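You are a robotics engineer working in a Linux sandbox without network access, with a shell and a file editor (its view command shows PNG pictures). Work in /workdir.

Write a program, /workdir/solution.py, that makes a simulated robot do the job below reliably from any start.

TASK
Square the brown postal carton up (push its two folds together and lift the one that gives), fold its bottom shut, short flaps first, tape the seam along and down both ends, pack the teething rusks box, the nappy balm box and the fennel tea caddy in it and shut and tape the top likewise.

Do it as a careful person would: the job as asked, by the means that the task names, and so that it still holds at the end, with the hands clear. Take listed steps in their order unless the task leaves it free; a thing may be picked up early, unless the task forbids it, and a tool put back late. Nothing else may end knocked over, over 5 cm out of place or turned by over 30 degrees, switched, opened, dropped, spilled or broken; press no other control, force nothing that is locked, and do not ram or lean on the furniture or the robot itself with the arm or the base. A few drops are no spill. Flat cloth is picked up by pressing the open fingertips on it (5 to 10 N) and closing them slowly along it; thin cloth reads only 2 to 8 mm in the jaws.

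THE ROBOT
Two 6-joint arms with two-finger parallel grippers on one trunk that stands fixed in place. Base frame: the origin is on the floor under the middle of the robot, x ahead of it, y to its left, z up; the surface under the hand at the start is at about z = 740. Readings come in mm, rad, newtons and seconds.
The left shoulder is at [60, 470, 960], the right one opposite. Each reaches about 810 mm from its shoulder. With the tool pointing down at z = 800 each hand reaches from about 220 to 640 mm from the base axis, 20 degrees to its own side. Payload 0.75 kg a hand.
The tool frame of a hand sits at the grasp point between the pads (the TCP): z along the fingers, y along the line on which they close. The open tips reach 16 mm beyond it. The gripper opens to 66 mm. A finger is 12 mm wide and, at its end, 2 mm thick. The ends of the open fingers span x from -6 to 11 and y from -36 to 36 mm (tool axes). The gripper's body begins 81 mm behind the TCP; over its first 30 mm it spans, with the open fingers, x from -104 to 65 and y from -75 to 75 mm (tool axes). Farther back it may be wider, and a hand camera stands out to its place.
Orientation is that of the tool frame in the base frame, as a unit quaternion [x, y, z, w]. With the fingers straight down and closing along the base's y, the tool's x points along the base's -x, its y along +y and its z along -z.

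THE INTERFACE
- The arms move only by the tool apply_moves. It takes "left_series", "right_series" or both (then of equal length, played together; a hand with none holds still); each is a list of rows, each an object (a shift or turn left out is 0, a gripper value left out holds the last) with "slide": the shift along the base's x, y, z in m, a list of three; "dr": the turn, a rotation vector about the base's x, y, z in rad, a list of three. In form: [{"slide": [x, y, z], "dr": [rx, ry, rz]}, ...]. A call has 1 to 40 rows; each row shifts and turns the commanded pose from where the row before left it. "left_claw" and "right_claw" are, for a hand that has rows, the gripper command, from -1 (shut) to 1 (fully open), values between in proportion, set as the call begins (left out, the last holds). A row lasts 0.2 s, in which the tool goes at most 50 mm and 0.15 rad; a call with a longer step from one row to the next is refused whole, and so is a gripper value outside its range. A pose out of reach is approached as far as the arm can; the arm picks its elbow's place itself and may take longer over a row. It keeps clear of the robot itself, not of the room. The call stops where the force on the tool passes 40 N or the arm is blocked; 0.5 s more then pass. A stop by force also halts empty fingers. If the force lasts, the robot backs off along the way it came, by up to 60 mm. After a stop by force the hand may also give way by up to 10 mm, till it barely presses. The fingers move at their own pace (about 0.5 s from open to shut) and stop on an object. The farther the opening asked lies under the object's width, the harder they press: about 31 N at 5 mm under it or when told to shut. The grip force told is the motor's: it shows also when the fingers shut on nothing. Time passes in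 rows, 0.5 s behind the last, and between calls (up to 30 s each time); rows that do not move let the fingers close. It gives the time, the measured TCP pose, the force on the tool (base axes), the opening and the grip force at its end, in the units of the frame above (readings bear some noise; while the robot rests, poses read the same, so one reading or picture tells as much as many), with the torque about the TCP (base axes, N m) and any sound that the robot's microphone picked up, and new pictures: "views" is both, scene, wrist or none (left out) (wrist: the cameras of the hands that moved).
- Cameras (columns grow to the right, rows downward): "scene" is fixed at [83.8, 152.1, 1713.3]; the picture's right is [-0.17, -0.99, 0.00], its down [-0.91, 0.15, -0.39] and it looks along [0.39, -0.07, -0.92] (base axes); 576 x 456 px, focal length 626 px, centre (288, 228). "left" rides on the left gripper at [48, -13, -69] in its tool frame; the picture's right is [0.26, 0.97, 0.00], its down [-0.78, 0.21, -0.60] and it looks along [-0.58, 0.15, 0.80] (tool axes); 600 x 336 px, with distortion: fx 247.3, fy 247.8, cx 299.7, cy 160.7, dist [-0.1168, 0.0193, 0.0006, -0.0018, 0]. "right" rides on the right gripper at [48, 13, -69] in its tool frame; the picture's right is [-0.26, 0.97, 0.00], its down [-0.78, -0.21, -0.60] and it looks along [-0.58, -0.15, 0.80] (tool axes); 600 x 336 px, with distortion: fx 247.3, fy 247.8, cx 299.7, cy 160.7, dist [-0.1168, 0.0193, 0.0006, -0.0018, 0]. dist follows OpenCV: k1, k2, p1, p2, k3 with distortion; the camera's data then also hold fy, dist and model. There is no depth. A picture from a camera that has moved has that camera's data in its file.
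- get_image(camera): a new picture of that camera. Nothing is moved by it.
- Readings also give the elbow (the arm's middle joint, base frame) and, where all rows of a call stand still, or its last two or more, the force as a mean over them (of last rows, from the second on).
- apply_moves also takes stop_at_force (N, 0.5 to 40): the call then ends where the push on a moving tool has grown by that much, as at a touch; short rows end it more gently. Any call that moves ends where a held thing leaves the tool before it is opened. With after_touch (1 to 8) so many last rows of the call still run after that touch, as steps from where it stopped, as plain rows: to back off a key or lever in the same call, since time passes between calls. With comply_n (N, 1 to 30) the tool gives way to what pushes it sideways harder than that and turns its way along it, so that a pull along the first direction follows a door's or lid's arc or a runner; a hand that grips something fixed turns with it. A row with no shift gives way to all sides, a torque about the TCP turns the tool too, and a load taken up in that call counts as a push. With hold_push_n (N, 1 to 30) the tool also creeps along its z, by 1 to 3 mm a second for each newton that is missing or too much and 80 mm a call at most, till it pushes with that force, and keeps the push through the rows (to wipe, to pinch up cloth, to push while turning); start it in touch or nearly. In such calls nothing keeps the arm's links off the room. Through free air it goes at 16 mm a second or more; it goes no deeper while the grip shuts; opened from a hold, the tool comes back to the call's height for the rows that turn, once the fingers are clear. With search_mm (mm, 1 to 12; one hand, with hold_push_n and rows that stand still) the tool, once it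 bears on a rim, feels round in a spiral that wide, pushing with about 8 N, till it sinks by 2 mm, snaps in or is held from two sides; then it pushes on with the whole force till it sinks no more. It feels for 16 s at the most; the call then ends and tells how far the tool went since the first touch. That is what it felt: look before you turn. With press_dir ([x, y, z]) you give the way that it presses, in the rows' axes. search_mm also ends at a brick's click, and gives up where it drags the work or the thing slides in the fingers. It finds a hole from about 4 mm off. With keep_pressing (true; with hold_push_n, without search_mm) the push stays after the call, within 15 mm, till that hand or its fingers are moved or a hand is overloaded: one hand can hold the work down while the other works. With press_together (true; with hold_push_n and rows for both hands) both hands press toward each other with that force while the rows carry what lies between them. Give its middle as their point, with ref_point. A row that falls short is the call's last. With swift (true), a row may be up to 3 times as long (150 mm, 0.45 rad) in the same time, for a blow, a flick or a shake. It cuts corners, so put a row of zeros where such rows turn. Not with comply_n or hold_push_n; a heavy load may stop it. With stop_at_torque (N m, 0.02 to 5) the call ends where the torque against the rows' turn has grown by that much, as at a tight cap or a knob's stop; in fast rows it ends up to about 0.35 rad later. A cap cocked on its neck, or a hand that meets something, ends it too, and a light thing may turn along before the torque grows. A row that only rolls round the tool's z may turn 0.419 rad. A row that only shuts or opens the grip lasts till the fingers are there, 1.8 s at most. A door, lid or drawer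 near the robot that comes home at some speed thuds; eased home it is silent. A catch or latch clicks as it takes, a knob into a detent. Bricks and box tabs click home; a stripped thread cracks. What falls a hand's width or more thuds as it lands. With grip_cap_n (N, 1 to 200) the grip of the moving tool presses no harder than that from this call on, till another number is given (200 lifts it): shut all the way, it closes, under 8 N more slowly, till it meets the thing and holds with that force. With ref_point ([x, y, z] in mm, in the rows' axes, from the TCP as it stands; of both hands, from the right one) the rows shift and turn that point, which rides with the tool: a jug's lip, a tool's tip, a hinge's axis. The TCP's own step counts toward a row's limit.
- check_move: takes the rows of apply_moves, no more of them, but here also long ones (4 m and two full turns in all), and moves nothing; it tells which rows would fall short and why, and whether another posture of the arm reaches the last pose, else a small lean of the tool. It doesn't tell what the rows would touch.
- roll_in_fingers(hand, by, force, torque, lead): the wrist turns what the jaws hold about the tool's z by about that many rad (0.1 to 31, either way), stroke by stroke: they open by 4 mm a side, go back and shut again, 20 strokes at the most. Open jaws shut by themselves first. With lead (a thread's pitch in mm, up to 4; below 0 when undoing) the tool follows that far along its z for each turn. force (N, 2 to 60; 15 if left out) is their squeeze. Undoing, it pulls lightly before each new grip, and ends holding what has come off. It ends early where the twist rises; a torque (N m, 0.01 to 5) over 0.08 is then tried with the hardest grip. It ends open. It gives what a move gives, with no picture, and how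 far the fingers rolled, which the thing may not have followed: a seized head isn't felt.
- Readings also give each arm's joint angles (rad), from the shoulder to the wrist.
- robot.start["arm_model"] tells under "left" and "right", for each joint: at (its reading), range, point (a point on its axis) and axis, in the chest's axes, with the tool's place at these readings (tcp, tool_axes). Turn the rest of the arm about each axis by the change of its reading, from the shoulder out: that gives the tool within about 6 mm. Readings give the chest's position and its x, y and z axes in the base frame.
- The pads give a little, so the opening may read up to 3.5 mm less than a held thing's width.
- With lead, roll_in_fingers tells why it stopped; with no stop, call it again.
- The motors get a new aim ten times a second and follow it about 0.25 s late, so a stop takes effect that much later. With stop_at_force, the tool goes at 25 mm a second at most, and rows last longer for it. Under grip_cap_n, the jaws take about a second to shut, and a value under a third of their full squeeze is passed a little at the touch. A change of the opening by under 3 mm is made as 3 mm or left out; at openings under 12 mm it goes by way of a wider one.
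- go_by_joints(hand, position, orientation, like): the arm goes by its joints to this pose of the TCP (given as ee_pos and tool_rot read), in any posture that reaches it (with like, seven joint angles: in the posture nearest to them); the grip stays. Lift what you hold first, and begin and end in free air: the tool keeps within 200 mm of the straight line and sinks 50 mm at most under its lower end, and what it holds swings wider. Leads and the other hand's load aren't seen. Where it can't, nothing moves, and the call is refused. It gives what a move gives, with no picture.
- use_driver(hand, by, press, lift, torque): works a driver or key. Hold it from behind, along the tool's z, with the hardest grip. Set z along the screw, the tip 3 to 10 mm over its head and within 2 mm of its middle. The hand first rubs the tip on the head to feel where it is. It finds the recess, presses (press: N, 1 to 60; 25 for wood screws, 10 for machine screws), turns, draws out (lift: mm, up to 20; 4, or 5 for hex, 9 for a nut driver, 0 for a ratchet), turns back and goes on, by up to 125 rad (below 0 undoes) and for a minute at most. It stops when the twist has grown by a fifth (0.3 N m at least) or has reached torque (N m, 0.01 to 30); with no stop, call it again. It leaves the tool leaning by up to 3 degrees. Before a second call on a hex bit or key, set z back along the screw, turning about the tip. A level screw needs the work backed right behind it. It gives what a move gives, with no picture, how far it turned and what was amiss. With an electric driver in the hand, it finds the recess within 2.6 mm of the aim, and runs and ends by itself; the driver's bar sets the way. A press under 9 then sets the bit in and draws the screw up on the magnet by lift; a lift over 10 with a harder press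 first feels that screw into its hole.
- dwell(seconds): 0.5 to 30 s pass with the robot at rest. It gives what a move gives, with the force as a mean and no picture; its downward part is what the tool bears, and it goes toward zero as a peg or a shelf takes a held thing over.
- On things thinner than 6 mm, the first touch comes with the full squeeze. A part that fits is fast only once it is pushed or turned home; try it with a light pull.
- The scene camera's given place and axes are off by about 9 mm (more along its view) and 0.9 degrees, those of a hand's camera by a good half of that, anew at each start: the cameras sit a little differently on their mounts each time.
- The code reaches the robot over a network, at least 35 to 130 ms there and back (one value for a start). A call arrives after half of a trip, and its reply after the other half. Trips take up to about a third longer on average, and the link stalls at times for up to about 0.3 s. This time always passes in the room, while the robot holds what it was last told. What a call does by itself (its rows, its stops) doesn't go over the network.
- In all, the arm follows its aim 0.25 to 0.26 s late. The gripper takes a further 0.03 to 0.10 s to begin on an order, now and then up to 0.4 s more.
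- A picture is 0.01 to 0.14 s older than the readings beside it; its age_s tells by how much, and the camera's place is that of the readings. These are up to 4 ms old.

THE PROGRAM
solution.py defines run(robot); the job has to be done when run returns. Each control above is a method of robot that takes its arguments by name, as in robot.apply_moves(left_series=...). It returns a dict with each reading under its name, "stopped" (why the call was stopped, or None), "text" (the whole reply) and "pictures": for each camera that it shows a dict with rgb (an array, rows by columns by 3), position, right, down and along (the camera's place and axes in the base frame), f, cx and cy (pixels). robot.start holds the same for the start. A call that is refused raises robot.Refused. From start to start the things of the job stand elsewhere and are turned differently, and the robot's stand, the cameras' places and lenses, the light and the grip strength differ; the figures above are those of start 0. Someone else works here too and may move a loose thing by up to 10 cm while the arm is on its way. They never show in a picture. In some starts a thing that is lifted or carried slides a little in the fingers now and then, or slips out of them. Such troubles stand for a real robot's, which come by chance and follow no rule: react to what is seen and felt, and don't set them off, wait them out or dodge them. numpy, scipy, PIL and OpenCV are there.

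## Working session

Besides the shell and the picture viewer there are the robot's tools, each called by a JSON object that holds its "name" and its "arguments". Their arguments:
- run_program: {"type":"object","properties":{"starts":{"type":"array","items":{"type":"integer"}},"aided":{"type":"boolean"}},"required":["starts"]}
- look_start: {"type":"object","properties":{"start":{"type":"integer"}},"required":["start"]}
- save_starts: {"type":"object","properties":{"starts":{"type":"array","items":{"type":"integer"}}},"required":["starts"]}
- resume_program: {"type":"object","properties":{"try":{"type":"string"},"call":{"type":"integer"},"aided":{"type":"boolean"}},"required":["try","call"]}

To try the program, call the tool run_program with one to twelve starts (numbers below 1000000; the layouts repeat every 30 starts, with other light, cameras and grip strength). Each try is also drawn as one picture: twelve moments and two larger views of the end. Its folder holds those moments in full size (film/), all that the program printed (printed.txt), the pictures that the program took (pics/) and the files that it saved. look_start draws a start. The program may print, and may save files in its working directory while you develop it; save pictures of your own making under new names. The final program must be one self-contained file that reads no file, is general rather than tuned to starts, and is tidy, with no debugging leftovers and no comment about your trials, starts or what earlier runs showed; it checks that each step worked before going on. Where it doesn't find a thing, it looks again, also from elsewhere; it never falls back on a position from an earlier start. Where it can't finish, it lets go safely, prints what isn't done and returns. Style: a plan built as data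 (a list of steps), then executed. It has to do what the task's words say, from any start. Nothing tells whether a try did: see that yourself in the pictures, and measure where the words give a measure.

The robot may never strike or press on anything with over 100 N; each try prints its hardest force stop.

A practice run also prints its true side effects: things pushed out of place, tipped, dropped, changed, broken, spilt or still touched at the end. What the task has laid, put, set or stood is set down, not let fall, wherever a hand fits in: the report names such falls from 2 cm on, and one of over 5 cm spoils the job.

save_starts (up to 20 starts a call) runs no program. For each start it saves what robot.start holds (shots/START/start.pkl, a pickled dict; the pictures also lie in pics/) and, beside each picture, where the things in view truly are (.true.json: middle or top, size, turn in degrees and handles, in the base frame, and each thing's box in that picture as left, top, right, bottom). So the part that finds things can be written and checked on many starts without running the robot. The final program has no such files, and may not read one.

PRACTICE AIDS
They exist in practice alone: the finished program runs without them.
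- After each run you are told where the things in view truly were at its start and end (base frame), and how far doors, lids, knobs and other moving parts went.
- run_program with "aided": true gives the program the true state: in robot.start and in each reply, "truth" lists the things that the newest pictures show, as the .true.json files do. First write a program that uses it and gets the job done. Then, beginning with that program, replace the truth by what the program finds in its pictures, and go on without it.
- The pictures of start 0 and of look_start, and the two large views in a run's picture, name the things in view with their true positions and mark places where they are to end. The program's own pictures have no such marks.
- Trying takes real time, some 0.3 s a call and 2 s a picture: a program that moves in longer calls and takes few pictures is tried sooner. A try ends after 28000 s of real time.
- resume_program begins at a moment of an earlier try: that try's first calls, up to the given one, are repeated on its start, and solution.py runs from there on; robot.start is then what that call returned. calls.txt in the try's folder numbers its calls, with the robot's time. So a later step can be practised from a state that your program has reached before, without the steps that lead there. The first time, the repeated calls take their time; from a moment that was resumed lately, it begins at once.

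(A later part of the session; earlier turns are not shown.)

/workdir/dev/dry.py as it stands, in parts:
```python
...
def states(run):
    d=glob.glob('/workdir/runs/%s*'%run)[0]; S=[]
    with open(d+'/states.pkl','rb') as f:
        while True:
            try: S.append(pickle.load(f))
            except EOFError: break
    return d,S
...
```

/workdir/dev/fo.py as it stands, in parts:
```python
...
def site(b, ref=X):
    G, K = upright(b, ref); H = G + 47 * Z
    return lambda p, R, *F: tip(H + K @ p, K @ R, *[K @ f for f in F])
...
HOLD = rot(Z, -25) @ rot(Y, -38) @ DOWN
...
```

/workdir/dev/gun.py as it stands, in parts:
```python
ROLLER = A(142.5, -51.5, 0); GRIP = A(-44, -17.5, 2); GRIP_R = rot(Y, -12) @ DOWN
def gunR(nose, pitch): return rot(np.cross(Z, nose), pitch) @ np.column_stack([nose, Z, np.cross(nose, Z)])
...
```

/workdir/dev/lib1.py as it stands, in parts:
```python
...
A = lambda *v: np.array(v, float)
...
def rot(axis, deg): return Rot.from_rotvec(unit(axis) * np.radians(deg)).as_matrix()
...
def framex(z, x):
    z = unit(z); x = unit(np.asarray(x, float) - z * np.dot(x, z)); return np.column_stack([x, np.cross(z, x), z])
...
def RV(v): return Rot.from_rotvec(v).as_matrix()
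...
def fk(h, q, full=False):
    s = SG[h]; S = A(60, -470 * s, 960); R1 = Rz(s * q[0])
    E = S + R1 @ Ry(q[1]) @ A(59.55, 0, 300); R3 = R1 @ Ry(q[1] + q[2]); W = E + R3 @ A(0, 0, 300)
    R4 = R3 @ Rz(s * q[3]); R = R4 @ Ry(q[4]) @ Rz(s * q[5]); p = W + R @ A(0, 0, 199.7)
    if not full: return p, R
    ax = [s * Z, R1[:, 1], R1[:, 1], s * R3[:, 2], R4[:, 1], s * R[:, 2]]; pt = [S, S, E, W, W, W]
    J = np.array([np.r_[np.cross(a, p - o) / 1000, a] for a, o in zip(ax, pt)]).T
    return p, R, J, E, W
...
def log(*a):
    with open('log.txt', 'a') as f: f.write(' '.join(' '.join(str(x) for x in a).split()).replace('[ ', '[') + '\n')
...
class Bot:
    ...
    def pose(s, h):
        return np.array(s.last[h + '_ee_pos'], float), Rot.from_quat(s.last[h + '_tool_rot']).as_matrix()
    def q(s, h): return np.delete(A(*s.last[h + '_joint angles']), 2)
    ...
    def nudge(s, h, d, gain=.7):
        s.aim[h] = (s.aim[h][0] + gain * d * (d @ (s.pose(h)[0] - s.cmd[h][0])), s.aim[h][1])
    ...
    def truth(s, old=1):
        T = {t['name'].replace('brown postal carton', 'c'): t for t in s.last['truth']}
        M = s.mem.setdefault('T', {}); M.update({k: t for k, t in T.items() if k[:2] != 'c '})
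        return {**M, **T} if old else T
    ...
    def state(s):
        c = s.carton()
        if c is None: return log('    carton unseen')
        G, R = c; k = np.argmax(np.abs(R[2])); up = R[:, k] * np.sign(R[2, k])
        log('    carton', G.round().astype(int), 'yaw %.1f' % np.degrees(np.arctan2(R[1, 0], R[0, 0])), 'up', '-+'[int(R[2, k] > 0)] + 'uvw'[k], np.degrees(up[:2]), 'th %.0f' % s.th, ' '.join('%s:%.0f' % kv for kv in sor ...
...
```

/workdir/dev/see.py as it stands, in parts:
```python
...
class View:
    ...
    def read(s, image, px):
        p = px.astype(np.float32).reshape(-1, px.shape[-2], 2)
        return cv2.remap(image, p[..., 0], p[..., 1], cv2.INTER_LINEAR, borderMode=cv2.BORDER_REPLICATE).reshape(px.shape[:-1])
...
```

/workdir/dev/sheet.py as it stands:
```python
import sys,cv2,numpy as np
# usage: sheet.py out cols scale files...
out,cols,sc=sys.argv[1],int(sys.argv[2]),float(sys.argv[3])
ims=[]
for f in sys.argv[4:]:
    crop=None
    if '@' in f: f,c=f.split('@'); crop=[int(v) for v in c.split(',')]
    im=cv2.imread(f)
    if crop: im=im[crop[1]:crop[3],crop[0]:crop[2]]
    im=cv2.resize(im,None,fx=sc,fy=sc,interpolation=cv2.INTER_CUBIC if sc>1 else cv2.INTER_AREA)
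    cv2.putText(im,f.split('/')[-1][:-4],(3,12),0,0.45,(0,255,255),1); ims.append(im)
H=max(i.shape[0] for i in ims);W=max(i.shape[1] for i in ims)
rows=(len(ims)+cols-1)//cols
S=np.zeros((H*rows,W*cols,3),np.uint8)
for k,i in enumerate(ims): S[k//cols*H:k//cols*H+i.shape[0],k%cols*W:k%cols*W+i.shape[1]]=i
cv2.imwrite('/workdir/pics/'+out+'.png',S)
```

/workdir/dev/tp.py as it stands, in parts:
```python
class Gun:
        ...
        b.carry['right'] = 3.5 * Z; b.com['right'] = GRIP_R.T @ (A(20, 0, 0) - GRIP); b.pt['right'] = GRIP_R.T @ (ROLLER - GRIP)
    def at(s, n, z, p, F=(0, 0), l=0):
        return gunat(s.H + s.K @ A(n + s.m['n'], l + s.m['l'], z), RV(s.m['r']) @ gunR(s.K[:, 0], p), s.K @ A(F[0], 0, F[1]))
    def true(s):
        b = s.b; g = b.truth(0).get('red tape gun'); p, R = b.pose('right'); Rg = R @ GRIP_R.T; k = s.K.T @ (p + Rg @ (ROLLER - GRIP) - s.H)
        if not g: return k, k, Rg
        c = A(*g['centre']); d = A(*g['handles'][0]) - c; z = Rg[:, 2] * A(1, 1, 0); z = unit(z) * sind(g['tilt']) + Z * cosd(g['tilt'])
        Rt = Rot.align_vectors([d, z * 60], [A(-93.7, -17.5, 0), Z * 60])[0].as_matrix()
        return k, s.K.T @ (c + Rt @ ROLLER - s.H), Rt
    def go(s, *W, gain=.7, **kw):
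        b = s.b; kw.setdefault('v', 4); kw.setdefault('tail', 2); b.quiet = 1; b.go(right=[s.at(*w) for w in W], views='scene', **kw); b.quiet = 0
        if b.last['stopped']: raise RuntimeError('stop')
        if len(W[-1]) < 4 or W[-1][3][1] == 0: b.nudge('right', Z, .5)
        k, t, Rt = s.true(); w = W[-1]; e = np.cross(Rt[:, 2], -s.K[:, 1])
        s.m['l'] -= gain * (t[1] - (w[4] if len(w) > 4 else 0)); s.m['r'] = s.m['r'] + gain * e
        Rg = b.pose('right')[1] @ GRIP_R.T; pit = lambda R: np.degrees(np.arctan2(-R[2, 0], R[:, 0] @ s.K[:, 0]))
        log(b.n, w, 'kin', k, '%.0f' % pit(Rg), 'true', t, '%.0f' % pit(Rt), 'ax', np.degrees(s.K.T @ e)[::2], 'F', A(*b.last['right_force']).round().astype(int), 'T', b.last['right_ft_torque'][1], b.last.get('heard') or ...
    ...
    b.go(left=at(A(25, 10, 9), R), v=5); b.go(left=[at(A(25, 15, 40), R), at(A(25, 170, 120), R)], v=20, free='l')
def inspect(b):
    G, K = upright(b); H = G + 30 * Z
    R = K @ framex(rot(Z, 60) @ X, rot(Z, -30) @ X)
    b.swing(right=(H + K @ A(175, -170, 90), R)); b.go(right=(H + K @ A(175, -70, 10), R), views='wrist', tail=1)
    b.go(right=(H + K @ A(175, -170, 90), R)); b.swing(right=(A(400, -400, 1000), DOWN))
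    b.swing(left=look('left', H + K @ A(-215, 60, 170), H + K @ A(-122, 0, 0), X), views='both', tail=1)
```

```bash
cd /workdir/dev; python3 - <<'E'
s=open('tp.py').read()
a=s.index('    def at(s, n'); c=s.index('    def true(s)')
s=s[:a]+'''    def at(s, n, z, p, F=(0, 0), l=0):
        Rg = RV(s.m['r']) @ gunR(s.K[:, 0], p); F = s.K @ A(F[0], 0, F[1])
        give = (np.cross(Rg @ (ROLLER - GRIP), F) + np.cross(Rg @ (A(20, 0, 0) - GRIP), 2 * Z)) @ Rg[:, 2] / 110
        return s.H + s.K @ A(n, l + s.m['l'], z) + Rg @ (GRIP - ROLLER), Rg @ rot(Z, give) @ GRIP_R, F
'''+s[c:]
a=s.index('    def go(s, *W'); c=s.index('def inspect(b')
s=s[:a]+'''    def go(s, *W, look=0, **kw):
        b = s.b; kw.setdefault('v', 4); kw.setdefault('tail', 2); b.quiet = 1; b.go(right=[s.at(*w) for w in W], views='scene', **kw); b.quiet = 0
        if b.last['stopped']: raise RuntimeError('stop')
        k, t, Rt = s.true(); w = W[-1]; e = np.cross(Rt[:, 2], -s.K[:, 1]); l = w[4] if len(w) > 4 else 0
        if len(w) < 4 or w[3][1] == 0: b.nudge('right', Z, .5)
        if look: s.m['off'] = t[1] - k[1]; s.m['r'] = s.m['r'] + .7 * e
        s.m['l'] -= .6 * (k[1] + s.m['off'] - l)
        Rg = b.pose('right')[1] @ GRIP_R.T; pit = lambda R: np.degrees(np.arctan2(-R[2, 0], R[:, 0] @ s.K[:, 0]))
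        log(b.n, w, 'kin', k.round().astype(int), '%.0f' % pit(Rg), 'true', t.round().astype(int), '%.0f' % pit(Rt), 'ax', np.degrees(s.K.T @ e)[::2].round().astype(int), 'F', A(*b.last['right_force']).round().astype(int), 'T', b.last['right_ft_torque'][1], 'w', b.last['right_grip_width'], 'D%d' % np.linalg.norm(fk('right', b.q('right'), True)[4] - A(60, -470, 960)), b.last.get('heard') or '')
        return b.last.get('heard') or ''
SIDE = rot(X, -40) @ framex(-Z, -Y)
def rehold(b, n=-70):
    at = site(b)
    b.go(left=at(A(n, 0, 9), HOLD), v=5)
    b.go(left=[at(A(n - 12, 3, 24), HOLD), at(A(n - 20, 110, 50), HOLD), at(A(-20, 110, 50), SIDE), at(A(-10, 62, 25), SIDE)], v=20, free='l', tail=1)
    b.go(left=[at(A(-10, 56, 9), SIDE), at(A(-10, 56, 9), SIDE, -20 * Z)], v=4, tail=2); b.state()
def tape(b):
    g = Gun(b); T = (-1.5, -7); g.m['off'] = 0
    g.go((160, 50, 56, (0, 0), -120), v=25, look=1); g.go((160, 40, 56), v=20, look=1); g.go((162, 10, 56), v=8); g.go((162, -42, 58), v=8, look=1)
    g.go((147, -42, 60, (-1, 0)), (135, -42, 76, (-3, 0)))
    for F in (4.2, 5, 5.8, 6.6):
        if 'rip' in g.go((135, -42, 76, (-F, 0)), look=F < 5): break
    for z, p in ((-30, 76), (-18, 76), (-6, 74)): g.go((135, z, p, (-F, 0)))
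    g.go((135, -6, 72), (137, 6, 64), (132, 18, 58)); g.go((114, 18, 55), look=1); g.go((114, 10, 55), (112, 10, 55, T))
    for n in (95, 80): g.go((n, 10, 55, T))
    rehold(b)
    for n, p in ((60, 55), (35, 55), (10, 53), (-15, 51), (-40, 48), (-65, 43), (-90, 37), (-116, 31)): g.go((n, 10, p, T if n > -50 else (-1.5, -6)), look=n in (60, -15, -90))
    g.go((-116, 10, 30), (-125, 16, 28), (-143, 12, 28)); g.go((-143, -6, 28), look=1); g.go((-135, -6, 28), (-135, -6, 28, (5, 0)))
    for z in (-18, -30, -42): g.go((-135, z, 28, (5, -1)))
    g.go((-135, -42, 28), (-150, -36, 30), (-157, 0, 38)); g.go((-165, 55, 45), v=8); g.go((-100, 80, 60, (0, 0), -200), v=20); b.state()
def unhold2(b):
    at = site(b)
    b.go(left=at(A(-10, 56, 9), SIDE), v=5); b.go(left=[at(A(-10, 62, 40), SIDE), at(A(-10, 170, 120), SIDE)], v=20, free='l')
'''+s[c:]
open('tp.py','w').write(s)
E
awk '$2>325 && $2<327' ../runs/073_start3/calls.txt; ./R 073 121 v | cut -c1-150 | head -50
```

```text
117 326.3 s apply_moves
===== 10 seal 336.1
1 r [330 -400 980] e [0. 0. 0.] 0.0 F [3 1 5]
{'name': 'red tape gun', 'centre': [460.0, -416.0, 769.0], 'size': [307.0, 125.0, 58.0], 'yaw': 31.0, 'tilt': 0, 'foot_top_z': [740.0, 798.0], 'handle
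2 r [431 -454 901] e [0. 0. 0.] 0.0 F [3 1 5]
3 r [431 -454 816] e [0. 0. 0.] 0.0 F [3 1 5]
4 r [431 -454 771] e [0. 0. 0.] 0.0 F [3 1 5]
5 r [431 -454 771] e [0. 0. 0.] 0.0 F [3 1 5]
6 r [401 -410 841] e [0. 0. 0.] 0.0 F [3 1 5]
gun [30.9 -57.6 -36.9] h [45.3 -93.7 -34.8] 31.0 0 [740.0, 798.0] w 52.5 []
7 r [423 -405 929] e [0. 0. 0.] 0.0 F [3 1 5]
gun [88.6 -103. -46.8] h [127.9 -160.3 -22.3] 31.0 0 [740.0, 798.0] w 52.5 []
8 r [470 -449 1026] e [0. 0. 0.] 0.0 F [3 1 5]
gun [188.1 -128.5 -32. ] h [250.4 -181.5 24.4] 31.0 0 [740.0, 798.0] w 52.5 []
9 (160, 50, 56, (0, 0), -120) kin [163 -120 51] 55 true [166 -364 -159] -0 ax [57 0] F [3 1 5] T 0.23 w 52.5 D503
10 (160, 40, 56) kin [162 146 41] 48 true [166 -364 -159] -0 ax [57 0] F [3 1 5] T 0.23 w 52.5 D494
!! joints right [438. 80. 1020.6] [48. 69.4 48.8 155.7 88.1 10.8] [48.8 72.4 44.1 157.1 87.3 11. ]
!! reach right [433.9 103.4 1000.8]
FAILED reach
```

```bash
cd /workdir/dev; sed -i "s/        if not g: return k, k, Rg/        if not g or hasattr(type(b.r), 'dry'): return k, k, Rg/" tp.py; ./R 073 117 v >/dev/null; grep -E "kin|!!" /tmp/dry/log.txt | sed 's/true.* D/D/' | cut -c1-120; grep '!!' /tmp/dry/log.txt | head -3
```

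```text
9 (160, 50, 56, (0, 0), -120) kin [163 -120 51] 55 D503
10 (160, 40, 56) kin [163 0 41] 55 D518
11 (162, 10, 56) kin [165 0 11] 55 D508
12 (162, -42, 58) kin [165 0 -41] 57 D499
13 (135, -42, 76, (-3, 0)) kin [120 0 -42] 81 D547
14 (135, -42, 76, (-4.2, 0)) kin [113 0 -42] 83 D549
15 (135, -42, 76, (-5, 0)) kin [109 0 -42] 84 D550
16 (135, -42, 76, (-5.8, 0)) kin [104 0 -41] 85 D551
17 (135, -42, 76, (-6.6, 0)) kin [99 0 -41] 87 D552
18 (135, -30, 76, (-6.6, 0)) kin [99 0 -29] 87 D555
19 (135, -18, 76, (-6.6, 0)) kin [99 0 -17] 87 D559
20 (135, -6, 74, (-6.6, 0)) kin [100 0 -6] 85 D556
21 (132, 18, 58) kin [135 0 19] 57 D493
22 (114, 18, 55) kin [117 0 19] 54 D466
23 (112, 10, 55, (-1.5, -7)) kin [92 0 2] 61 D466
24 (95, 10, 55, (-1.5, -7)) kin [75 0 2] 61 D451
25 (80, 10, 55, (-1.5, -7)) kin [60 0 2] 61 D438
29 (60, 10, 55, (-1.5, -7)) kin [40 0 2] 61 D422
30 (35, 10, 55, (-1.5, -7)) kin [15 0 2] 61 D401
31 (10, 10, 53, (-1.5, -7)) kin [-11 0 1] 60 D374
32 (-15, 10, 51, (-1.5, -7)) kin [-36 0 0] 58 D348
33 (-40, 10, 48, (-1.5, -7)) kin [-62 0 -2] 56 D319
34 (-65, 10, 43, (-1.5, -6)) kin [-85 0 -3] 50 D284
35 (-90, 10, 37, (-1.5, -6)) kin [-110 0 -6] 45 D249
36 (-116, 10, 31, (-1.5, -6)) kin [-136 0 -9] 39 D217
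37 (-143, 12, 28) kin [-141 0 15] 27 D195
38 (-143, -6, 28) kin [-141 0 -3] 27 D185
39 (-135, -6, 28, (5, 0)) kin [-123 0 12] 21 D185
40 (-135, -18, 28, (5, -1)) kin [-125 0 -4] 23 D180
41 (-135, -30, 28, (5, -1)) kin [-125 0 -16] 23 D174
42 (-135, -42, 28, (5, -1)) kin [-125 0 -28] 23 D170
43 (-157, 0, 38) kin [-154 0 2] 37 D210
44 (-165, 55, 45) kin [-162 0 57] 44 D267
45 (-100, 80, 60, (0, 0), -200) kin [-97 -200 81] 59 D336
!! reach left [375.3 74.3 983.7]
!! reach left [375.3 74.3 983.7]
```

{"name": "resume_program", "arguments": {"try": "073_start3", "call": 117, "aided": true}}

```text
start 3: the program ran to its end; ended at 926 s after 206 calls; force stops 0; side effects: none; picture: runs/074_start3/film.png
truly, at the start (base frame, mm): brown postal carton middle [441.0, 16.0, 742.0], turned -91.0 degrees; teething rusks box middle [494.0, 307.0, 779.0], turned -87.0 degrees; brown postal carton inside top [397.0, 17.0, 828.0], turned -91.0 degrees; nappy balm box middle [319.0, 299.0, 761.0], turned -83.0 degrees; fennel tea caddy middle [407.0, 303.0, 780.0], turned -87.0 degrees; brown postal carton front bottom flap middle [348.0, 18.0, 742.0], turned to 0.0 degrees (shut 90.0, open 0.0); brown postal carton left bottom flap middle [352.0, 53.0, 749.0], turned to 0.0 degrees (shut 90.0, open 0.0); brown postal carton back bottom flap middle [345.0, -152.0, 752.0], turned to 0.0 degrees (shut 90.0, open 0.0); brown postal carton left wall middle [442.0, 52.0, 749.0], turned to 2.0 degrees (shut 90.0, open 0.0); brown postal carton back wall middle [439.0, -153.0, 752.0], turned to 178.0 degrees (shut 90.0, open 0.0); brown postal carton front top flap middle [535.0, 15.0, 742.0], turned to 0.0 degrees (shut 90.0, open 0.0); brown postal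 carton left top flap middle [532.0, 50.0, 749.0], turned to 0.0 degrees (shut 90.0, open 0.0); brown postal carton back top flap middle [533.0, -155.0, 752.0], turned to 0.0 degrees (shut 90.0, open 0.0); cream goods tray middle [409.0, 303.0, 747.0], turned -87.0 degrees; red tape gun middle [460.0, -416.0, 769.0], turned 31.0 degrees
truly, at the end (base frame, mm): brown postal carton middle [375.0, 19.0, 792.0], turned 10.0 degrees; brown postal carton left top flap middle [315.0, -80.0, 839.0], turned to 90.0 degrees (shut 90.0, open 0.0); brown postal carton left wall middle [272.0, -89.0, 792.0], turned to 88.6 degrees (shut 90.0, open 0.0); brown postal carton front top flap middle [382.0, -24.0, 843.0], turned to 90.3 degrees (shut 90.0, open 0.0); brown postal carton back top flap middle [402.0, -109.0, 843.0], turned to 89.9 degrees (shut 90.0, open 0.0); brown postal carton back wall middle [410.0, -151.0, 792.0], turned to 91.4 degrees (shut 90.0, open 0.0); brown postal carton right top flap middle [470.0, -53.0, 839.0], turned to 90.6 degrees (shut 90.0, open 0.0); red tape gun middle [475.0, -406.0, 769.0], turned 29.0 degrees; brown postal carton right wall middle [512.0, -44.0, 792.0], turned to 88.6 degrees (shut 90.0, open 0.0); cream goods tray middle [409.0, 303.0, 747.0], turned -87.0 degrees
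truly, parts that move: brown postal carton front bottom flap turns from 90 (shut) to 0 (open) degrees: 0 at the start, -11.2 to 90.6 on the way, 90 at the end; brown postal carton left bottom flap turns from 90 (shut) to 0 (open) degrees: 0 at the start, 0 to 97.8 on the way, 89.8 at the end; brown postal carton back bottom flap turns from 90 (shut) to 0 (open) degrees: 0 at the start, -12.7 to 90.5 on the way, 90 at the end; brown postal carton left wall turns from 90 (shut) to 0 (open) degrees: 2 at the start, 2 to 88.7 on the way, 88.6 at the end; brown postal carton back wall turns from 90 (shut) to 0 (open) degrees: 178 at the start, 91.3 to 178 on the way, 91.4 at the end; brown postal carton front top flap turns from 90 (shut) to 0 (open) degrees: 0 at the start, 0 to 90.3 on the way, 90.3 at the end; brown postal carton left top flap turns from 90 (shut) to 0 (open) degrees: 0 at the start, 0 to 92.9 on the way, 90 at the end; brown postal carton back top flap turns from 90 (shut) to 0 (open) degrees: 0 at the start, -23.1 to 90.3 on the way, 89.9 at the end
```

```bash
cd /workdir; dev/L | cut -c1-150 | grep -vE "^[0-9]+ [lr] \[" | sed -n '6,42p'; dev/LS | cut -c1-200
```

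```text
9 (160, 50, 56, (0, 0), -120) kin [161 -115 54] 56 true [159 -111 54] 56 ax [-2 0] F [-12 -3 -7] T 0.23 w 21.8 D504
10 (160, 40, 56) kin [160 -1 42] 56 true [157 2 41] 57 ax [0 0] F [-11 -7 -7] T 0.28 w 21.8 D521
11 (162, 10, 56) kin [161 -4 9] 56 true [158 1 8] 57 ax [0 0] F [1 1 1] T 0.2 w 21.8 D508
12 (162, -42, 58) kin [160 -4 -44] 58 true [157 -1 -44] 59 ax [0 0] F [0 1 0] T 0.15 w 21.8 D499
13 (135, -42, 76, (-3, 0)) kin [122 -4 -41] 80 true [136 0 -41] 76 ax [0 -1] F [-11 -7 -6] T -0.55 w 22.4 D549
14 (135, -42, 76, (-4.2, 0)) kin [111 -3 -41] 83 true [133 0 -41] 76 ax [0 -1] F [-7 -6 -6] T -0.68 w 23.3 D551 rip
15 (135, -30, 76, (-4.2, 0)) kin [111 -1 -25] 83 true [133 1 -26] 76 ax [0 0] F [20 8 -4] T -0.45 w 23.3 D553 rip
16 (135, -18, 76, (-4.2, 0)) kin [109 -2 -22] 83 true [136 1 -23] 75 ax [0 -1] F [6 3 -11] T -0.69 w 23.5 D554
17 (135, -6, 74, (-4.2, 0)) kin [109 -2 -11] 81 true [135 1 -12] 73 ax [0 -1] F [24 9 -4] T -0.43 w 23.6 D552
18 (132, 18, 58) kin [133 -3 18] 58 true [133 1 14] 58 ax [0 0] F [15 9 -4] T 0.15 w 21.8 D493
19 (114, 18, 55) kin [115 -1 19] 55 true [116 3 16] 55 ax [-1 1] F [14 8 -4] T 0.23 w 21.8 D466
20 (112, 10, 55, (-1.5, -7)) kin [90 -4 1] 60 true [113 3 9] 52 ax [1 -2] F [-5 -3 5] T -0.71 w 23.5 D465 rip
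21 (95, 10, 55, (-1.5, -7)) kin [79 -8 1] 60 true [103 0 10] 52 ax [1 -1] F [9 5 4] T -0.62 w 23.6 D453
22 (80, 10, 55, (-1.5, -7)) kin [63 -5 0] 60 true [87 0 10] 52 ax [2 -1] F [9 5 4] T -0.57 w 23.6 D441 rip
carton [378 -61 876] yaw -169.3 up -v [-0. 0.] th 88 bb:90 fb:91 ft:3 lb:98 rb:97
26 (60, 10, 55, (-1.5, -7)) kin [44 -5 0] 60 true [70 -3 10] 51 ax [3 -1] F [9 5 4] T -0.6 w 23.8 D425 rip
27 (35, 10, 55, (-1.5, -7)) kin [20 -3 -1] 60 true [47 0 10] 51 ax [1 -1] F [8 4 4] T -0.56 w 23.8 D399 rip
28 (10, 10, 53, (-1.5, -7)) kin [-7 -2 -1] 58 true [18 0 9] 50 ax [1 -1] F [8 4 4] T -0.67 w 23.8 D371 rip, rip
29 (-15, 10, 51, (-1.5, -7)) kin [-35 -2 -2] 57 true [-8 -1 10] 48 ax [1 -1] F [7 4 4] T -0.68 w 23.8 D345 rip
30 (-40, 10, 48, (-1.5, -7)) kin [-60 -1 -3] 54 true [-34 -2 10] 45 ax [1 0] F [8 5 5] T -0.66 w 24.0 D313 rip
31 (-65, 10, 43, (-1.5, -6)) kin [-86 0 -6] 50 true [-61 0 9] 41 ax [1 0] F [6 5 2] T -0.54 w 24.0 D278 rip, rip
32 (-90, 10, 37, (-1.5, -6)) kin [-109 0 -8] 44 true [-86 -1 10] 35 ax [1 0] F [5 4 2] T -0.67 w 24.0 D243 rip
33 (-116, 10, 31, (-1.5, -6)) kin [-135 -2 -11] 38 true [-112 -4 11] 28 ax [1 0] F [3 6 0] T -0.59 w 24.1 D209 rip
34 (-143, 12, 28) kin [-143 4 14] 28 true [-144 0 7] 29 ax [-1 2] F [4 10 -6] T 0.25 w 21.8 D191
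35 (-143, -6, 28) kin [-143 2 -6] 28 true [-143 -2 -11] 29 ax [-1 2] F [0 0 1] T 0.27 w 21.8 D179
36 (-135, -6, 28, (5, 0)) kin [-121 1 10] 23 true [-136 -2 -16] 31 ax [-2 2] F [-2 0 3] T 0.64 w 23.5 D183
37 (-135, -18, 28, (5, -1)) kin [-121 1 -9] 24 true [-136 -2 -35] 32 ax [-1 2] F [-2 1 3] T 0.49 w 23.5 D177
38 (-135, -30, 28, (5, -1)) kin [-120 1 -23] 24 true [-138 -2 -51] 33 ax [-1 3] F [0 2 -1] T 0.54 w 23.5 D173
39 (-135, -42, 28, (5, -1)) kin [-121 3 -34] 24 true [-137 -1 -61] 33 ax [0 2] F [-1 1 2] T 0.55 w 23.5 D172
40 (-157, 0, 38) kin [-158 13 1] 37 true [-177 7 -20] 46 ax [0 1] F [1 1 -12] T 0.29 w 23.5 D209
41 (-165, 55, 45) kin [-165 3 55] 45 true [-189 -1 35] 54 ax [0 1] F [1 2 -10] T 0.36 w 23.5 D262
42 (-100, 80, 60, (0, 0), -200) kin [-98 -192 83] 60 true [-124 -198 72] 68 ax [0 0] F [-6 2 -8] T 0.13 w 23.5 D334 snap
carton [377 -59 876] yaw -169.4 up -v [-0. 0.1] th 89 bb:90 bt:-2 fb:90 ft:4 lb:98 rb:97
gun [5.3 -0.9 -0.9] h [5.4 0.2 0.1] 30.0 0 [740.0, 798.0] w 21.8 []
gun [9.6 -1. 5.2] h [9.6 0.6 5.6] 30.0 0 [740.0, 798.0] w 52.9 []
{'name': 'red tape gun', 'centre': [468.0, -412.0, 769.0], 'size': [307.0, 125.0, 58.0], 'yaw': 30.0, 'tilt': 0, 'foot_top_z': [740.0, 798.0], 'handle
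===== 11 tipover 460.2
## /workdir/runs/074_start3
10 seal 326 |   carton [377 -59 876] yaw -169.4 up -v [-0. 0.1] th 89 bb:90 bt:-2 fb:90 ft:4 lb:98 rb:97
11 tipover 460 |   carton [419 -15 863] yaw -90.3 up +u [-0. -1.4] th 89 bb:90 fb:90 lb:96 rb:95
12 upend 487 |   carton [374 49 792] yaw -6.8 up +v [-0.1 0. ] th 89 bb:90 bt:-17 fb:90 rb:93
13 away 524 |14 <lambda> 527 |   carton [374 50 792] yaw -6.8 up +v [0. 0.] th 89 bt:-17 fb:90 lb:90 rb:93
15 <lambda> 559 |   carton [374 50 792] yaw -6.8 up +v [0. 0.] th 89 bt:-17 fb:90 lb:90 rb:90 rt:11
16 <lambda> 591 |   carton [375 49 792] yaw -6.9 up +v [-0. 0.] th 89 bt:-17 fb:90 lb:90 rb:90 rt:11
17 <lambda> 620 |   carton [356 -51 792] yaw -24.8 up +v [-0. -0.] th 89 bb:90 bt:-22 fb:90 lb:90 rb:90 rt:11
18 topshorts 637 |   carton [368 -58 792] yaw -26.1 up +v [0. -0.] th 89 bb:90 bt:-21 fb:90 lb:90 lt:52 rb:90 rt:91
19 shift 679 |   carton [392 -66 792] yaw 10.1 up +v [-0. 0.] th 89 bb:90 bt:-22 fb:90 lb:90 lt:52 rb:90 rt:91
20 toplongs 698 |   carton [392 -66 792] yaw 10.2 up +v [-0. 0.] th 89 bb:90 bt:90 fb:90 ft:90 lb:90 lt:90 rb:90 rt:91
21 hold 734 |   carton [392 -66 792] yaw 10.2 up +v [-0. 0.] th 89 bb:90 bt:90 fb:90 ft:90 lb:90 lt:90 rb:90 rt:91
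22 seal 758 |   carton [392 -66 792] yaw 10.5 up +v [-0. 0.] th 89 bb:90 bt:90 fb:90 ft:90 lb:90 lt:90 rb:90 rt:91
23 inspect 891 |
```

View /workdir/runs/074_start3/film.png

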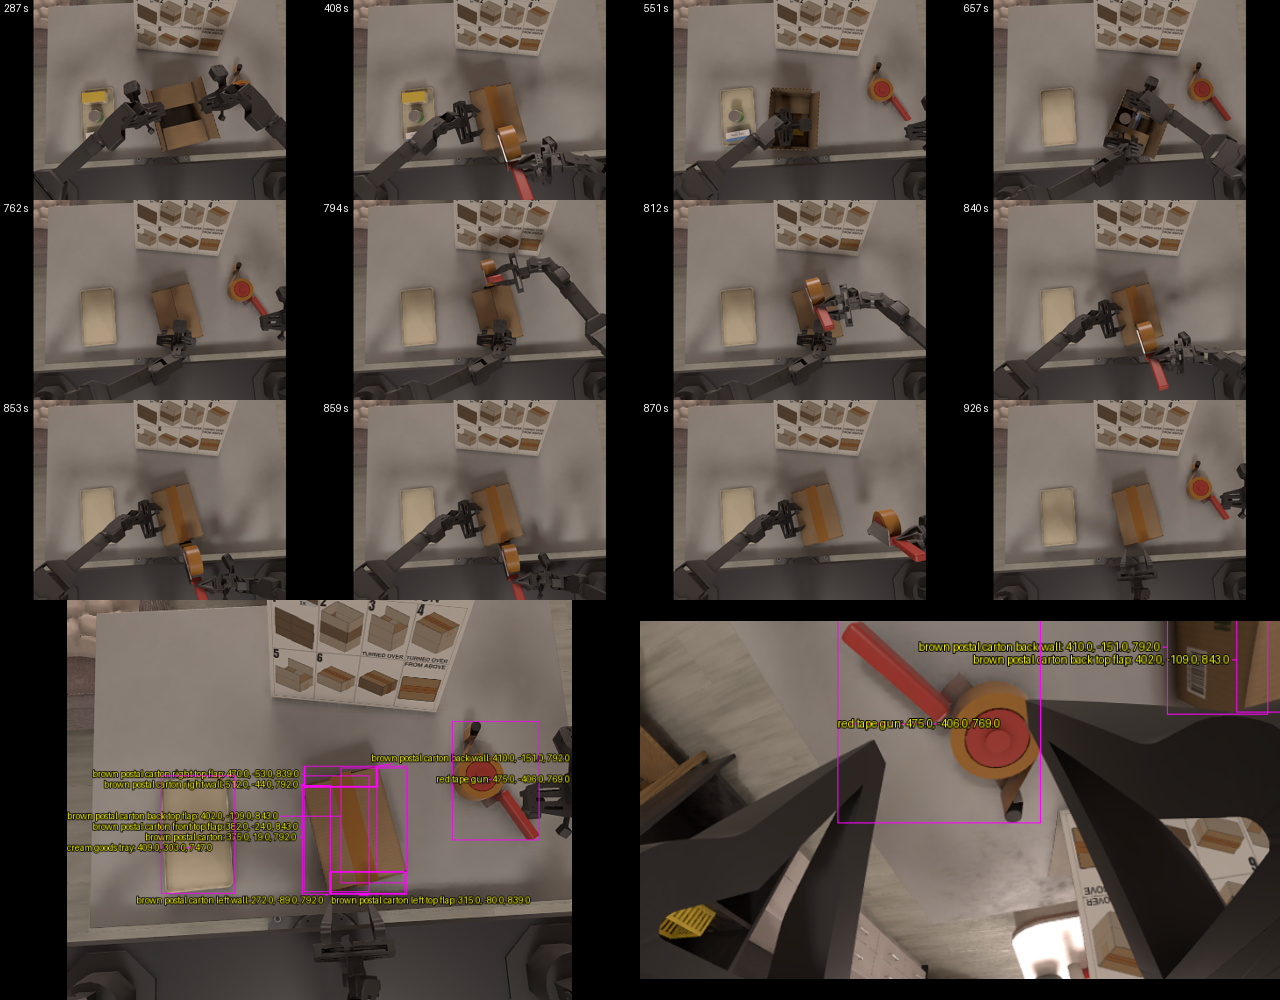

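```bash
cd /workdir; dev/L | cut -c1-150 | grep -vE "^[0-9]+ [lr] \[" | sed -n '/===== 22/,$p' | sed -n '6,42p' | cut -c1-135
```

```text
157 (160, 50, 56, (0, 0), -120) kin [162 -115 53] 56 true [161 -113 52] 56 ax [-1 0] F [-11 -2 -4] T 0.18 w 21.8 D483
158 (160, 40, 56) kin [161 3 41] 56 true [159 7 40] 56 ax [-1 0] F [-10 -5 -4] T 0.14 w 21.8 D500
159 (162, 10, 56) kin [164 -3 11] 56 true [163 0 10] 56 ax [0 0] F [0 1 -1] T 0.2 w 21.8 D494
160 (162, -42, 58) kin [163 -4 -43] 58 true [162 -1 -44] 58 ax [0 0] F [-1 -1 0] T 0.14 w 21.8 D492
161 (135, -42, 76, (-3, 0)) kin [122 -6 -42] 80 true [136 1 -42] 76 ax [-1 -1] F [-11 -6 -3] T -0.61 w 22.4 D540
162 (135, -42, 76, (-4.2, 0)) kin [113 -4 -41] 82 true [134 3 -42] 76 ax [-1 -1] F [-4 -3 -2] T -0.68 w 23.1 D542 rip
163 (135, -30, 76, (-4.2, 0)) kin [111 -4 -29] 83 true [134 3 -30] 76 ax [0 0] F [13 5 -10] T -0.4 w 23.3 D542 rip
164 (135, -18, 76, (-4.2, 0)) kin [110 -6 -20] 83 true [135 1 -22] 75 ax [0 -1] F [5 3 -10] T -0.62 w 23.5 D545
165 (135, -6, 74, (-4.2, 0)) kin [109 -9 -7] 81 true [135 -2 -8] 73 ax [0 -1] F [22 9 -8] T -0.4 w 23.5 D538
166 (132, 18, 58) kin [132 -10 20] 58 true [132 -1 16] 58 ax [0 1] F [15 7 -6] T 0.25 w 21.8 D473
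167 (114, 18, 55) kin [116 -7 17] 55 true [116 0 13] 56 ax [0 1] F [13 6 -7] T 0.25 w 21.8 D447
168 (112, 10, 55, (-1.5, -7)) kin [93 -9 0] 59 true [120 2 9] 51 ax [1 -2] F [-6 0 5] T -0.73 w 23.6 D447 rip
169 (95, 10, 55, (-1.5, -7)) kin [80 -11 -1] 60 true [109 -2 10] 50 ax [1 -1] F [8 5 1] T -0.62 w 24.0 D433
170 (80, 10, 55, (-1.5, -7)) kin [64 -9 -1] 60 true [94 0 10] 50 ax [1 -1] F [8 4 3] T -0.58 w 24.0 D419 rip
carton [393 -67 792] yaw 10.3 up +v [0. -0.] th 89 bb:90 bt:90 fb:90 ft:90 lb:90 lt:90 rb:90 rt:91
174 (60, 10, 55, (-1.5, -7)) kin [45 -9 -1] 60 true [76 -1 11] 49 ax [1 -1] F [8 3 2] T -0.59 w 24.1 D401 rip
175 (35, 10, 55, (-1.5, -7)) kin [21 -9 -1] 60 true [50 -1 10] 50 ax [1 0] F [8 3 1] T -0.52 w 24.1 D377 rip
176 (10, 10, 53, (-1.5, -7)) kin [-5 -7 -2] 58 true [26 1 10] 48 ax [0 0] F [7 4 3] T -0.58 w 24.1 D348 rip
177 (-15, 10, 51, (-1.5, -7)) kin [-31 -8 -2] 56 true [-1 0 11] 47 ax [1 0] F [7 4 2] T -0.61 w 24.1 D318 rip
178 (-40, 10, 48, (-1.5, -7)) kin [-57 -7 -4] 54 true [-27 -1 11] 44 ax [1 0] F [7 3 1] T -0.69 w 24.1 D286 rip, rip
179 (-65, 10, 43, (-1.5, -6)) kin [-84 -7 -6] 50 true [-57 -2 9] 40 ax [1 0] F [7 4 -1] T -0.5 w 24.1 D250 rip
180 (-90, 10, 37, (-1.5, -6)) kin [-106 -8 -9] 44 true [-80 -2 11] 33 ax [2 0] F [4 5 -2] T -0.55 w 24.1 D213 rip
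181 (-116, 10, 31, (-1.5, -6)) kin [-133 -8 -11] 38 true [-110 -1 10] 28 ax [1 0] F [3 2 5] T -0.62 w 24.1 D178 rip, rip
182 (-143, 12, 28) kin [-139 -2 18] 27 true [-140 -1 12] 28 ax [-1 1] F [2 5 -5] T 0.3 w 21.8 D157
183 (-143, -6, 28) kin [-141 -5 -7] 28 true [-141 -3 -12] 28 ax [-1 1] F [1 2 3] T 0.31 w 21.8 D152
184 (-135, -6, 28, (5, 0)) kin [-118 -5 11] 23 true [-137 -3 -21] 33 ax [-2 3] F [-5 -7 -1] T 0.79 w 24.0 D159
185 (-135, -18, 28, (5, -1)) kin [-118 -7 -8] 24 true [-138 -6 -41] 35 ax [-1 3] F [-4 -5 4] T 0.47 w 24.0 D160
186 (-135, -30, 28, (5, -1)) kin [-117 -6 -22] 24 true [-137 -5 -53] 34 ax [-1 4] F [-4 -5 3] T 0.74 w 24.0 D163
187 (-135, -42, 28, (5, -1)) kin [-118 -5 -33] 24 true [-138 -4 -66] 35 ax [-1 4] F [-2 -4 4] T 0.72 w 24.0 D165
188 (-157, 0, 38) kin [-154 6 2] 37 true [-180 6 -25] 47 ax [0 1] F [0 2 -14] T 0.28 w 24.0 D176
189 (-165, 55, 45) kin [-163 0 56] 44 true [-190 -2 34] 54 ax [1 1] F [1 2 -11] T 0.3 w 24.0 D210
190 (-100, 80, 60, (0, 0), -200) kin [-95 -200 80] 59 true [-126 -202 66] 69 ax [0 1] F [-7 3 -6] T 0.11 w 24.0 D286 snap
carton [392 -66 792] yaw 10.5 up +v [-0. 0.] th 89 bb:90 bt:90 fb:90 ft:90 lb:90 lt:90 rb:90 rt:91
gun [6. -0.7 -0.5] h [5.9 0.7 0.5] 29.0 0 [740.0, 798.0] w 21.8 []
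gun [8.5 -1.9 3. ] h [7.7 -0.4 3.4] 29.0 0 [740.0, 798.0] w 52.9 []
{'name': 'red tape gun', 'centre': [475.0, -406.0, 769.0], 'size': [307.0, 125.0, 58.0], 'yaw': 29.0, 'tilt': 0, 'foot_top_z': [740.0, 
===== 23 inspect 891.3
```

```bash
cd /workdir; P=runs/074_start3/pics; ls $P | tail -5; python3 dev/sheet.py a 2 1 $(ls $P/*right.png | tail -2 | head -1) $(ls $P/*left.png | tail -1)
```

```text
352_right.png
356_left.json
356_left.png
356_scene.json
356_scene.png
```

View /workdir/pics/a.png

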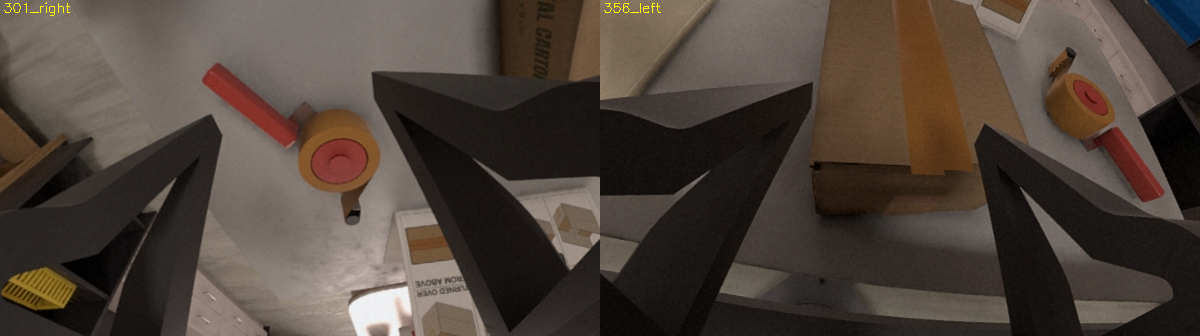

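```bash
cd /workdir; P=runs/074_start3/pics; python3 - <<'E'
import cv2,numpy as np
P='/workdir/runs/074_start3/pics/'
a=cv2.imread(P+'356_left.png')[110:250,180:440]; b=cv2.imread(P+'352_right.png')
g=lambda x:(255*(x/255.)**.55).astype(np.uint8)
a=cv2.resize(g(a),None,fx=2.4,fy=2.4,interpolation=cv2.INTER_CUBIC)
cv2.imwrite('/workdir/pics/a.png',np.hstack([a[:336],g(b)]))
E
```

```text
(no output)
```

View /workdir/pics/a.png

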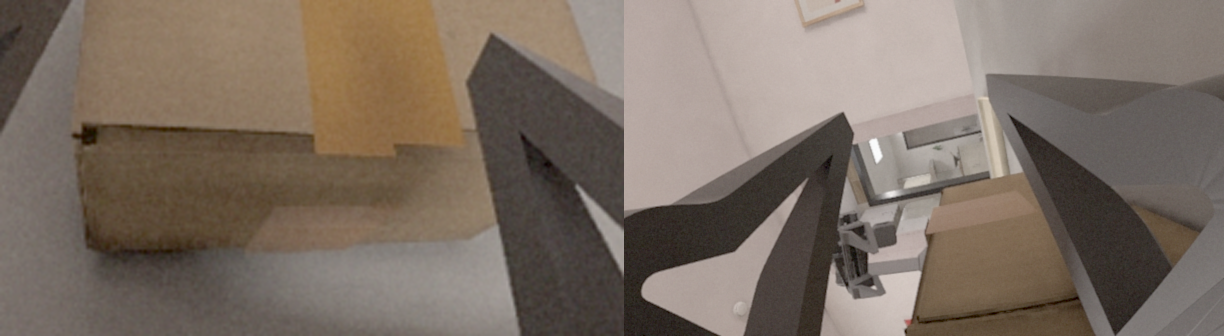

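```bash
cd /workdir; for r in 053 062; do grep kin runs/${r}*/log.txt | tail -12 | cut -c1-170; grep -n "heard" runs/${r}*/log.txt | tail -8 | cut -c1-80; done; python3 - <<'E'
import sys; sys.path.insert(0,'/workdir/dev'); import dry
for r in ('053','062'):
    d,S=dry.states(r); print(r,[(round(s['time_s']),s.get('heard')) for s in S if s.get('heard')][-14:]); print([ (round(s['time_s'])) for s in S][-14:])
E
ls runs/063*/pics | tail -8
```

```text
2 (-140, 12, 30, (-2, -5)) kin [-154.5 19.1 -18.6] 35 true [-157.5 -2.1 -29.1] 42 ax [-0.1 1.5] F [4 8 -9] T 0.18
3 (-155, 12, 30, (0, -4)) kin [-162. 18.4 -13.5] 34 true [-163.4 -3.9 -24.4] 41 ax [-0.7 2.8] F [3 9 -9] T 0.22
4 (-150, -12, 25) kin [-151.3 28. -18.6] 26 true [-148. 5.2 -30.4] 33 ax [-3.1 1.7] F [1 0 3] T 0.25
5 (-125, -12, 25, (5, 0)) kin [-125.3 22.6 -19.8] 27 true [-137. -1.8 -44.9] 39 ax [-0.5 1.1] F [-6 0 -10] T 0.84
6 (-125, -30, 25, (5, -1)) kin [-124.7 21.6 -43.2] 29 true [-136.2 -3.1 -66.7] 40 ax [-0.4 1.6] F [-4 0 3] T 0.83
7 (-125, -50, 25, (5, -1)) kin [-125.3 21.2 -65.1] 29 true [-137.6 -2.3 -90.1] 41 ax [-0.4 1. ] F [-4 1 3] T 0.88
8 (-125, -65, 25, (5, -1)) kin [-125.5 21.6 -78.9] 29 true [-137.4 -2.2 -103.4] 41 ax [-0.4 1. ] F [-4 1 3] T 0.93
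9 (-135, -65, 30) kin [-134.4 26.1 -70.5] 31 true [-147.1 0.4 -93.5] 43 ax [0.8 -1.2] F [1 0 -14] T 0.3
10 (-150, -60, 38) kin [-151.5 26.7 -65.8] 39 true [-169.1 1.2 -85.2] 51 ax [1.6 -2.8] F [1 1 -14] T 0.32
11 (-165, -60, 46) kin [-164.5 24.6 -64.9] 47 true [-187.4 0.5 -79.5] 59 ax [2.3 -3.6] F [1 1 -13] T 0.26
12 (-180, -60, 55) kin [-180.4 27.2 -65.1] 56 true [-206.3 2.1 -74.4] 67 ax [2.6 -5.2] F [0 1 -12] T 0.26
13 (-100, 60, 70, (0, 0), -200) kin [-97.8 -171. 57.6] 71 true [-120.8 -191.5 56.1] 79 ax [1.4 -6.1] F [-7 1 -7] T 0.06
1:>> heard rip
6:>> heard rip
16:>> heard snap
49 (-60, 12, 45, (-2, -8)) kin [-60.2 6.1 3.7] 44 true [-48.5 -2.5 10.2] 44 ax [0.8 0.3] F [6 5 3] T -0.8
53 (-85, 12, 38, (-2, -6)) kin [-89.3 8.8 3. ] 38 true [-77.5 -1.1 9.8] 38 ax [-0.2 0.5] F [4 5 -2] T -0.46
54 (-110, 12, 32, (-2, -6)) kin [-114. 9.8 2.2] 32 true [-98.7 -2.5 11.1] 31 ax [-0.1 0.7] F [4 4 -3] T -0.47
55 (-128, 12, 28, (-2, -6)) kin [-137. 12.7 1.1] 29 true [-122.5 0.9 8.3] 28 ax [-0.2 0.2] F [0 0 5] T -0.33
56 (-148, 12, 26) kin [-149.2 13. 7.5] 27 true [-145.9 0.7 -0.1] 32 ax [-1.9 1.2] F [1 2 3] T 0.3
57 (-145, 0, 26) kin [-146.9 15.2 -0.5] 27 true [-144.4 3. -9.1] 32 ax [-0.9 0.1] F [-2 -6 -1] T 0.36
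58 (-125, 0, 26, (5, 0)) kin [-124.4 10.7 -4.1] 28 true [-137.6 -1.5 -28.2] 40 ax [-0.4 1.3] F [-6 -5 -1] T 0.87
59 (-125, -15, 26, (5, 0)) kin [-124.7 12.5 -19.6] 28 true [-136.3 1.2 -42. ] 40 ax [-0.6 0.2] F [-8 -6 2] T 0.97
60 (-125, -30, 26, (5, 0)) kin [-123.8 11.1 -35.2] 28 true [-137.1 -2.1 -59.6] 41 ax [-0.2 1. ] F [-6 -5 4] T 0.92
61 (-165, -20, 40) kin [-166.8 15. -22.1] 41 true [-188.1 4.8 -40.3] 53 ax [0.6 -2.4] F [-1 0 -14] T 0.31
62 (-170, 50, 45) kin [-172.3 11.6 49.2] 46 true [-200.9 1.6 33. ] 59 ax [0.6 -1.6] F [0 2 -12] T 0.31
63 (-100, 80, 60, (0, 0), -200) kin [-101. -189.6 77.1] 61 true [-132.6 -194.8 72. ] 72 ax [-0.1 -0.6] F [-8 1 -7] T 0.11
86:>> heard rip
92:>> heard rip
94:>> heard rip
96:>> heard rip
100:>> heard rip
102:>> heard rip
104:>> heard snap, rip
107:>> heard snap
053 [(339, 'rip'), (341, 'rip'), (350, 'rip'), (368, 'snap')]
[344, 347, 350, 352, 354, 355, 357, 360, 362, 364, 368, 370, 374, 387]
062 [(738, 'rip'), (741, 'rip'), (743, 'rip'), (746, 'rip'), (753, 'rip'), (756, 'rip, rip'), (759, 'rip'), (773, 'rip'), (776, 'rip'), (779, 'rip'), (786, 'rip'), (787, 'rip'), (789, 'snap, rip'), (796, 'snap')]
[765, 767, 770, 773, 776, 779, 782, 784, 786, 787, 789, 793, 796, 799]
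323_scene.json
323_scene.png
325_right.json
325_right.png
329_left.json
329_left.png
329_scene.json
329_scene.png
```

```bash
cd /workdir; python3 - <<'E'
import sys,glob,os; sys.path.insert(0,'/workdir/dev'); import dry, numpy as np
seen={}
for d in sorted(glob.glob('runs/*')):
    if not os.path.exists(d+'/states.pkl'): continue
    _,S=dry.states(os.path.basename(d)); st=d.split('start')[1]
    for s in S:
        for h in ('left','right'):
            if s.get(h+'_grasp_force',0)>20: seen.setdefault((st,h),[]).append(s[h+'_grasp_force'])
for k,v in seen.items(): print(k,np.percentile(v,[10,50,90]))
print(sorted(set(d.split('start')[1] for d in glob.glob('runs/*'))))
E
grep -l "grasp" runs/0[01]*/printed.txt | head -3; sed -n 1,3p runs/074_start3/printed.txt
```

```text
('5', 'left') [23.  23.8 33.1]
('5', 'right') [23.3 32.9 33.3]
('10', 'left') [22.3 22.6 23. ]
('10', 'right') [22.4 22.9 23.3]
('3', 'right') [22.6 23.  23.4]
('3', 'left') [22.7 23.  23.4]
['0', '1', '10', '3', '5']
runs/003_start0/printed.txt
```

```bash
cd /workdir; python3 - <<'E'
import sys,glob,os; sys.path.insert(0,'/workdir/dev'); import dry, numpy as np, collections
for d in sorted(glob.glob('runs/*')):
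    if not os.path.exists(d+'/states.pkl'): continue
    if d[5:8] not in ('024','032','042','053','057','059','062','069','071','073','074'): continue
    _,S=dry.states(os.path.basename(d)); c=collections.defaultdict(list)
    for s in S:
        for h in ('left','right'):
            if s.get(h+'_grasp_force',0)>5: c[h[0],round(s[h+'_grip_width']/3)*3].append(s[h+'_grasp_force'])
    print(d,{k:round(float(np.median(v)),1) for k,v in c.items()})
E
grep -i "grasp" runs/003_start0/printed.txt | head -3 | cut -c1-300
```

```text
runs/042_start5 {('l', 3): 32.8, ('r', 3): 32.8}
runs/053_start5 {('r', 24): 33.0, ('r', 21): 33.0}
runs/057_start5 {('l', 3): 33.2, ('r', 3): 33.0}
runs/059_start5 {('l', 3): 32.9, ('r', 3): 32.9, ('l', 0): 23.4}
runs/062_start5 {('l', 3): 33.1, ('r', 3): 32.6, ('l', 0): 23.6, ('r', 21): 33.0, ('r', 24): 32.9}
runs/069_start10 {('l', 0): 22.5, ('r', 0): 22.7}
runs/071_start3 {('l', 0): 16.6, ('r', 0): 17.4, ('r', 30): 22.9, ('r', 3): 23.0, ('l', 3): 22.8, ('r', 21): 23.1, ('r', 24): 23.0, ('r', 27): 23.6}
runs/073_start3 {('r', 21): 22.9, ('r', 24): 23.1}
runs/074_start3 {('r', 21): 22.9, ('r', 24): 22.9, ('l', 0): 17.5, ('r', 3): 23.1, ('l', 48): 12.6, ('l', 42): 13.3, ('l', 39): 12.7, ('l', 51): 13.4}
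left_grasp_force: 0.1
right_grasp_force: 0.2
dict_keys(['stopped', 'text', 'time_s', 'left_ee_pos', 'left_tool_rot', 'left_force', 'left_ft_torque', 'left_grip_width', 'left_grasp_force', 'left_joint angles', 'left_elbow', 'right_ee_pos', 'right_tool_rot', 'right_force', 'right_ft_torque', 'right_grip_width', 'right_grasp_force', 'right_joint 
```

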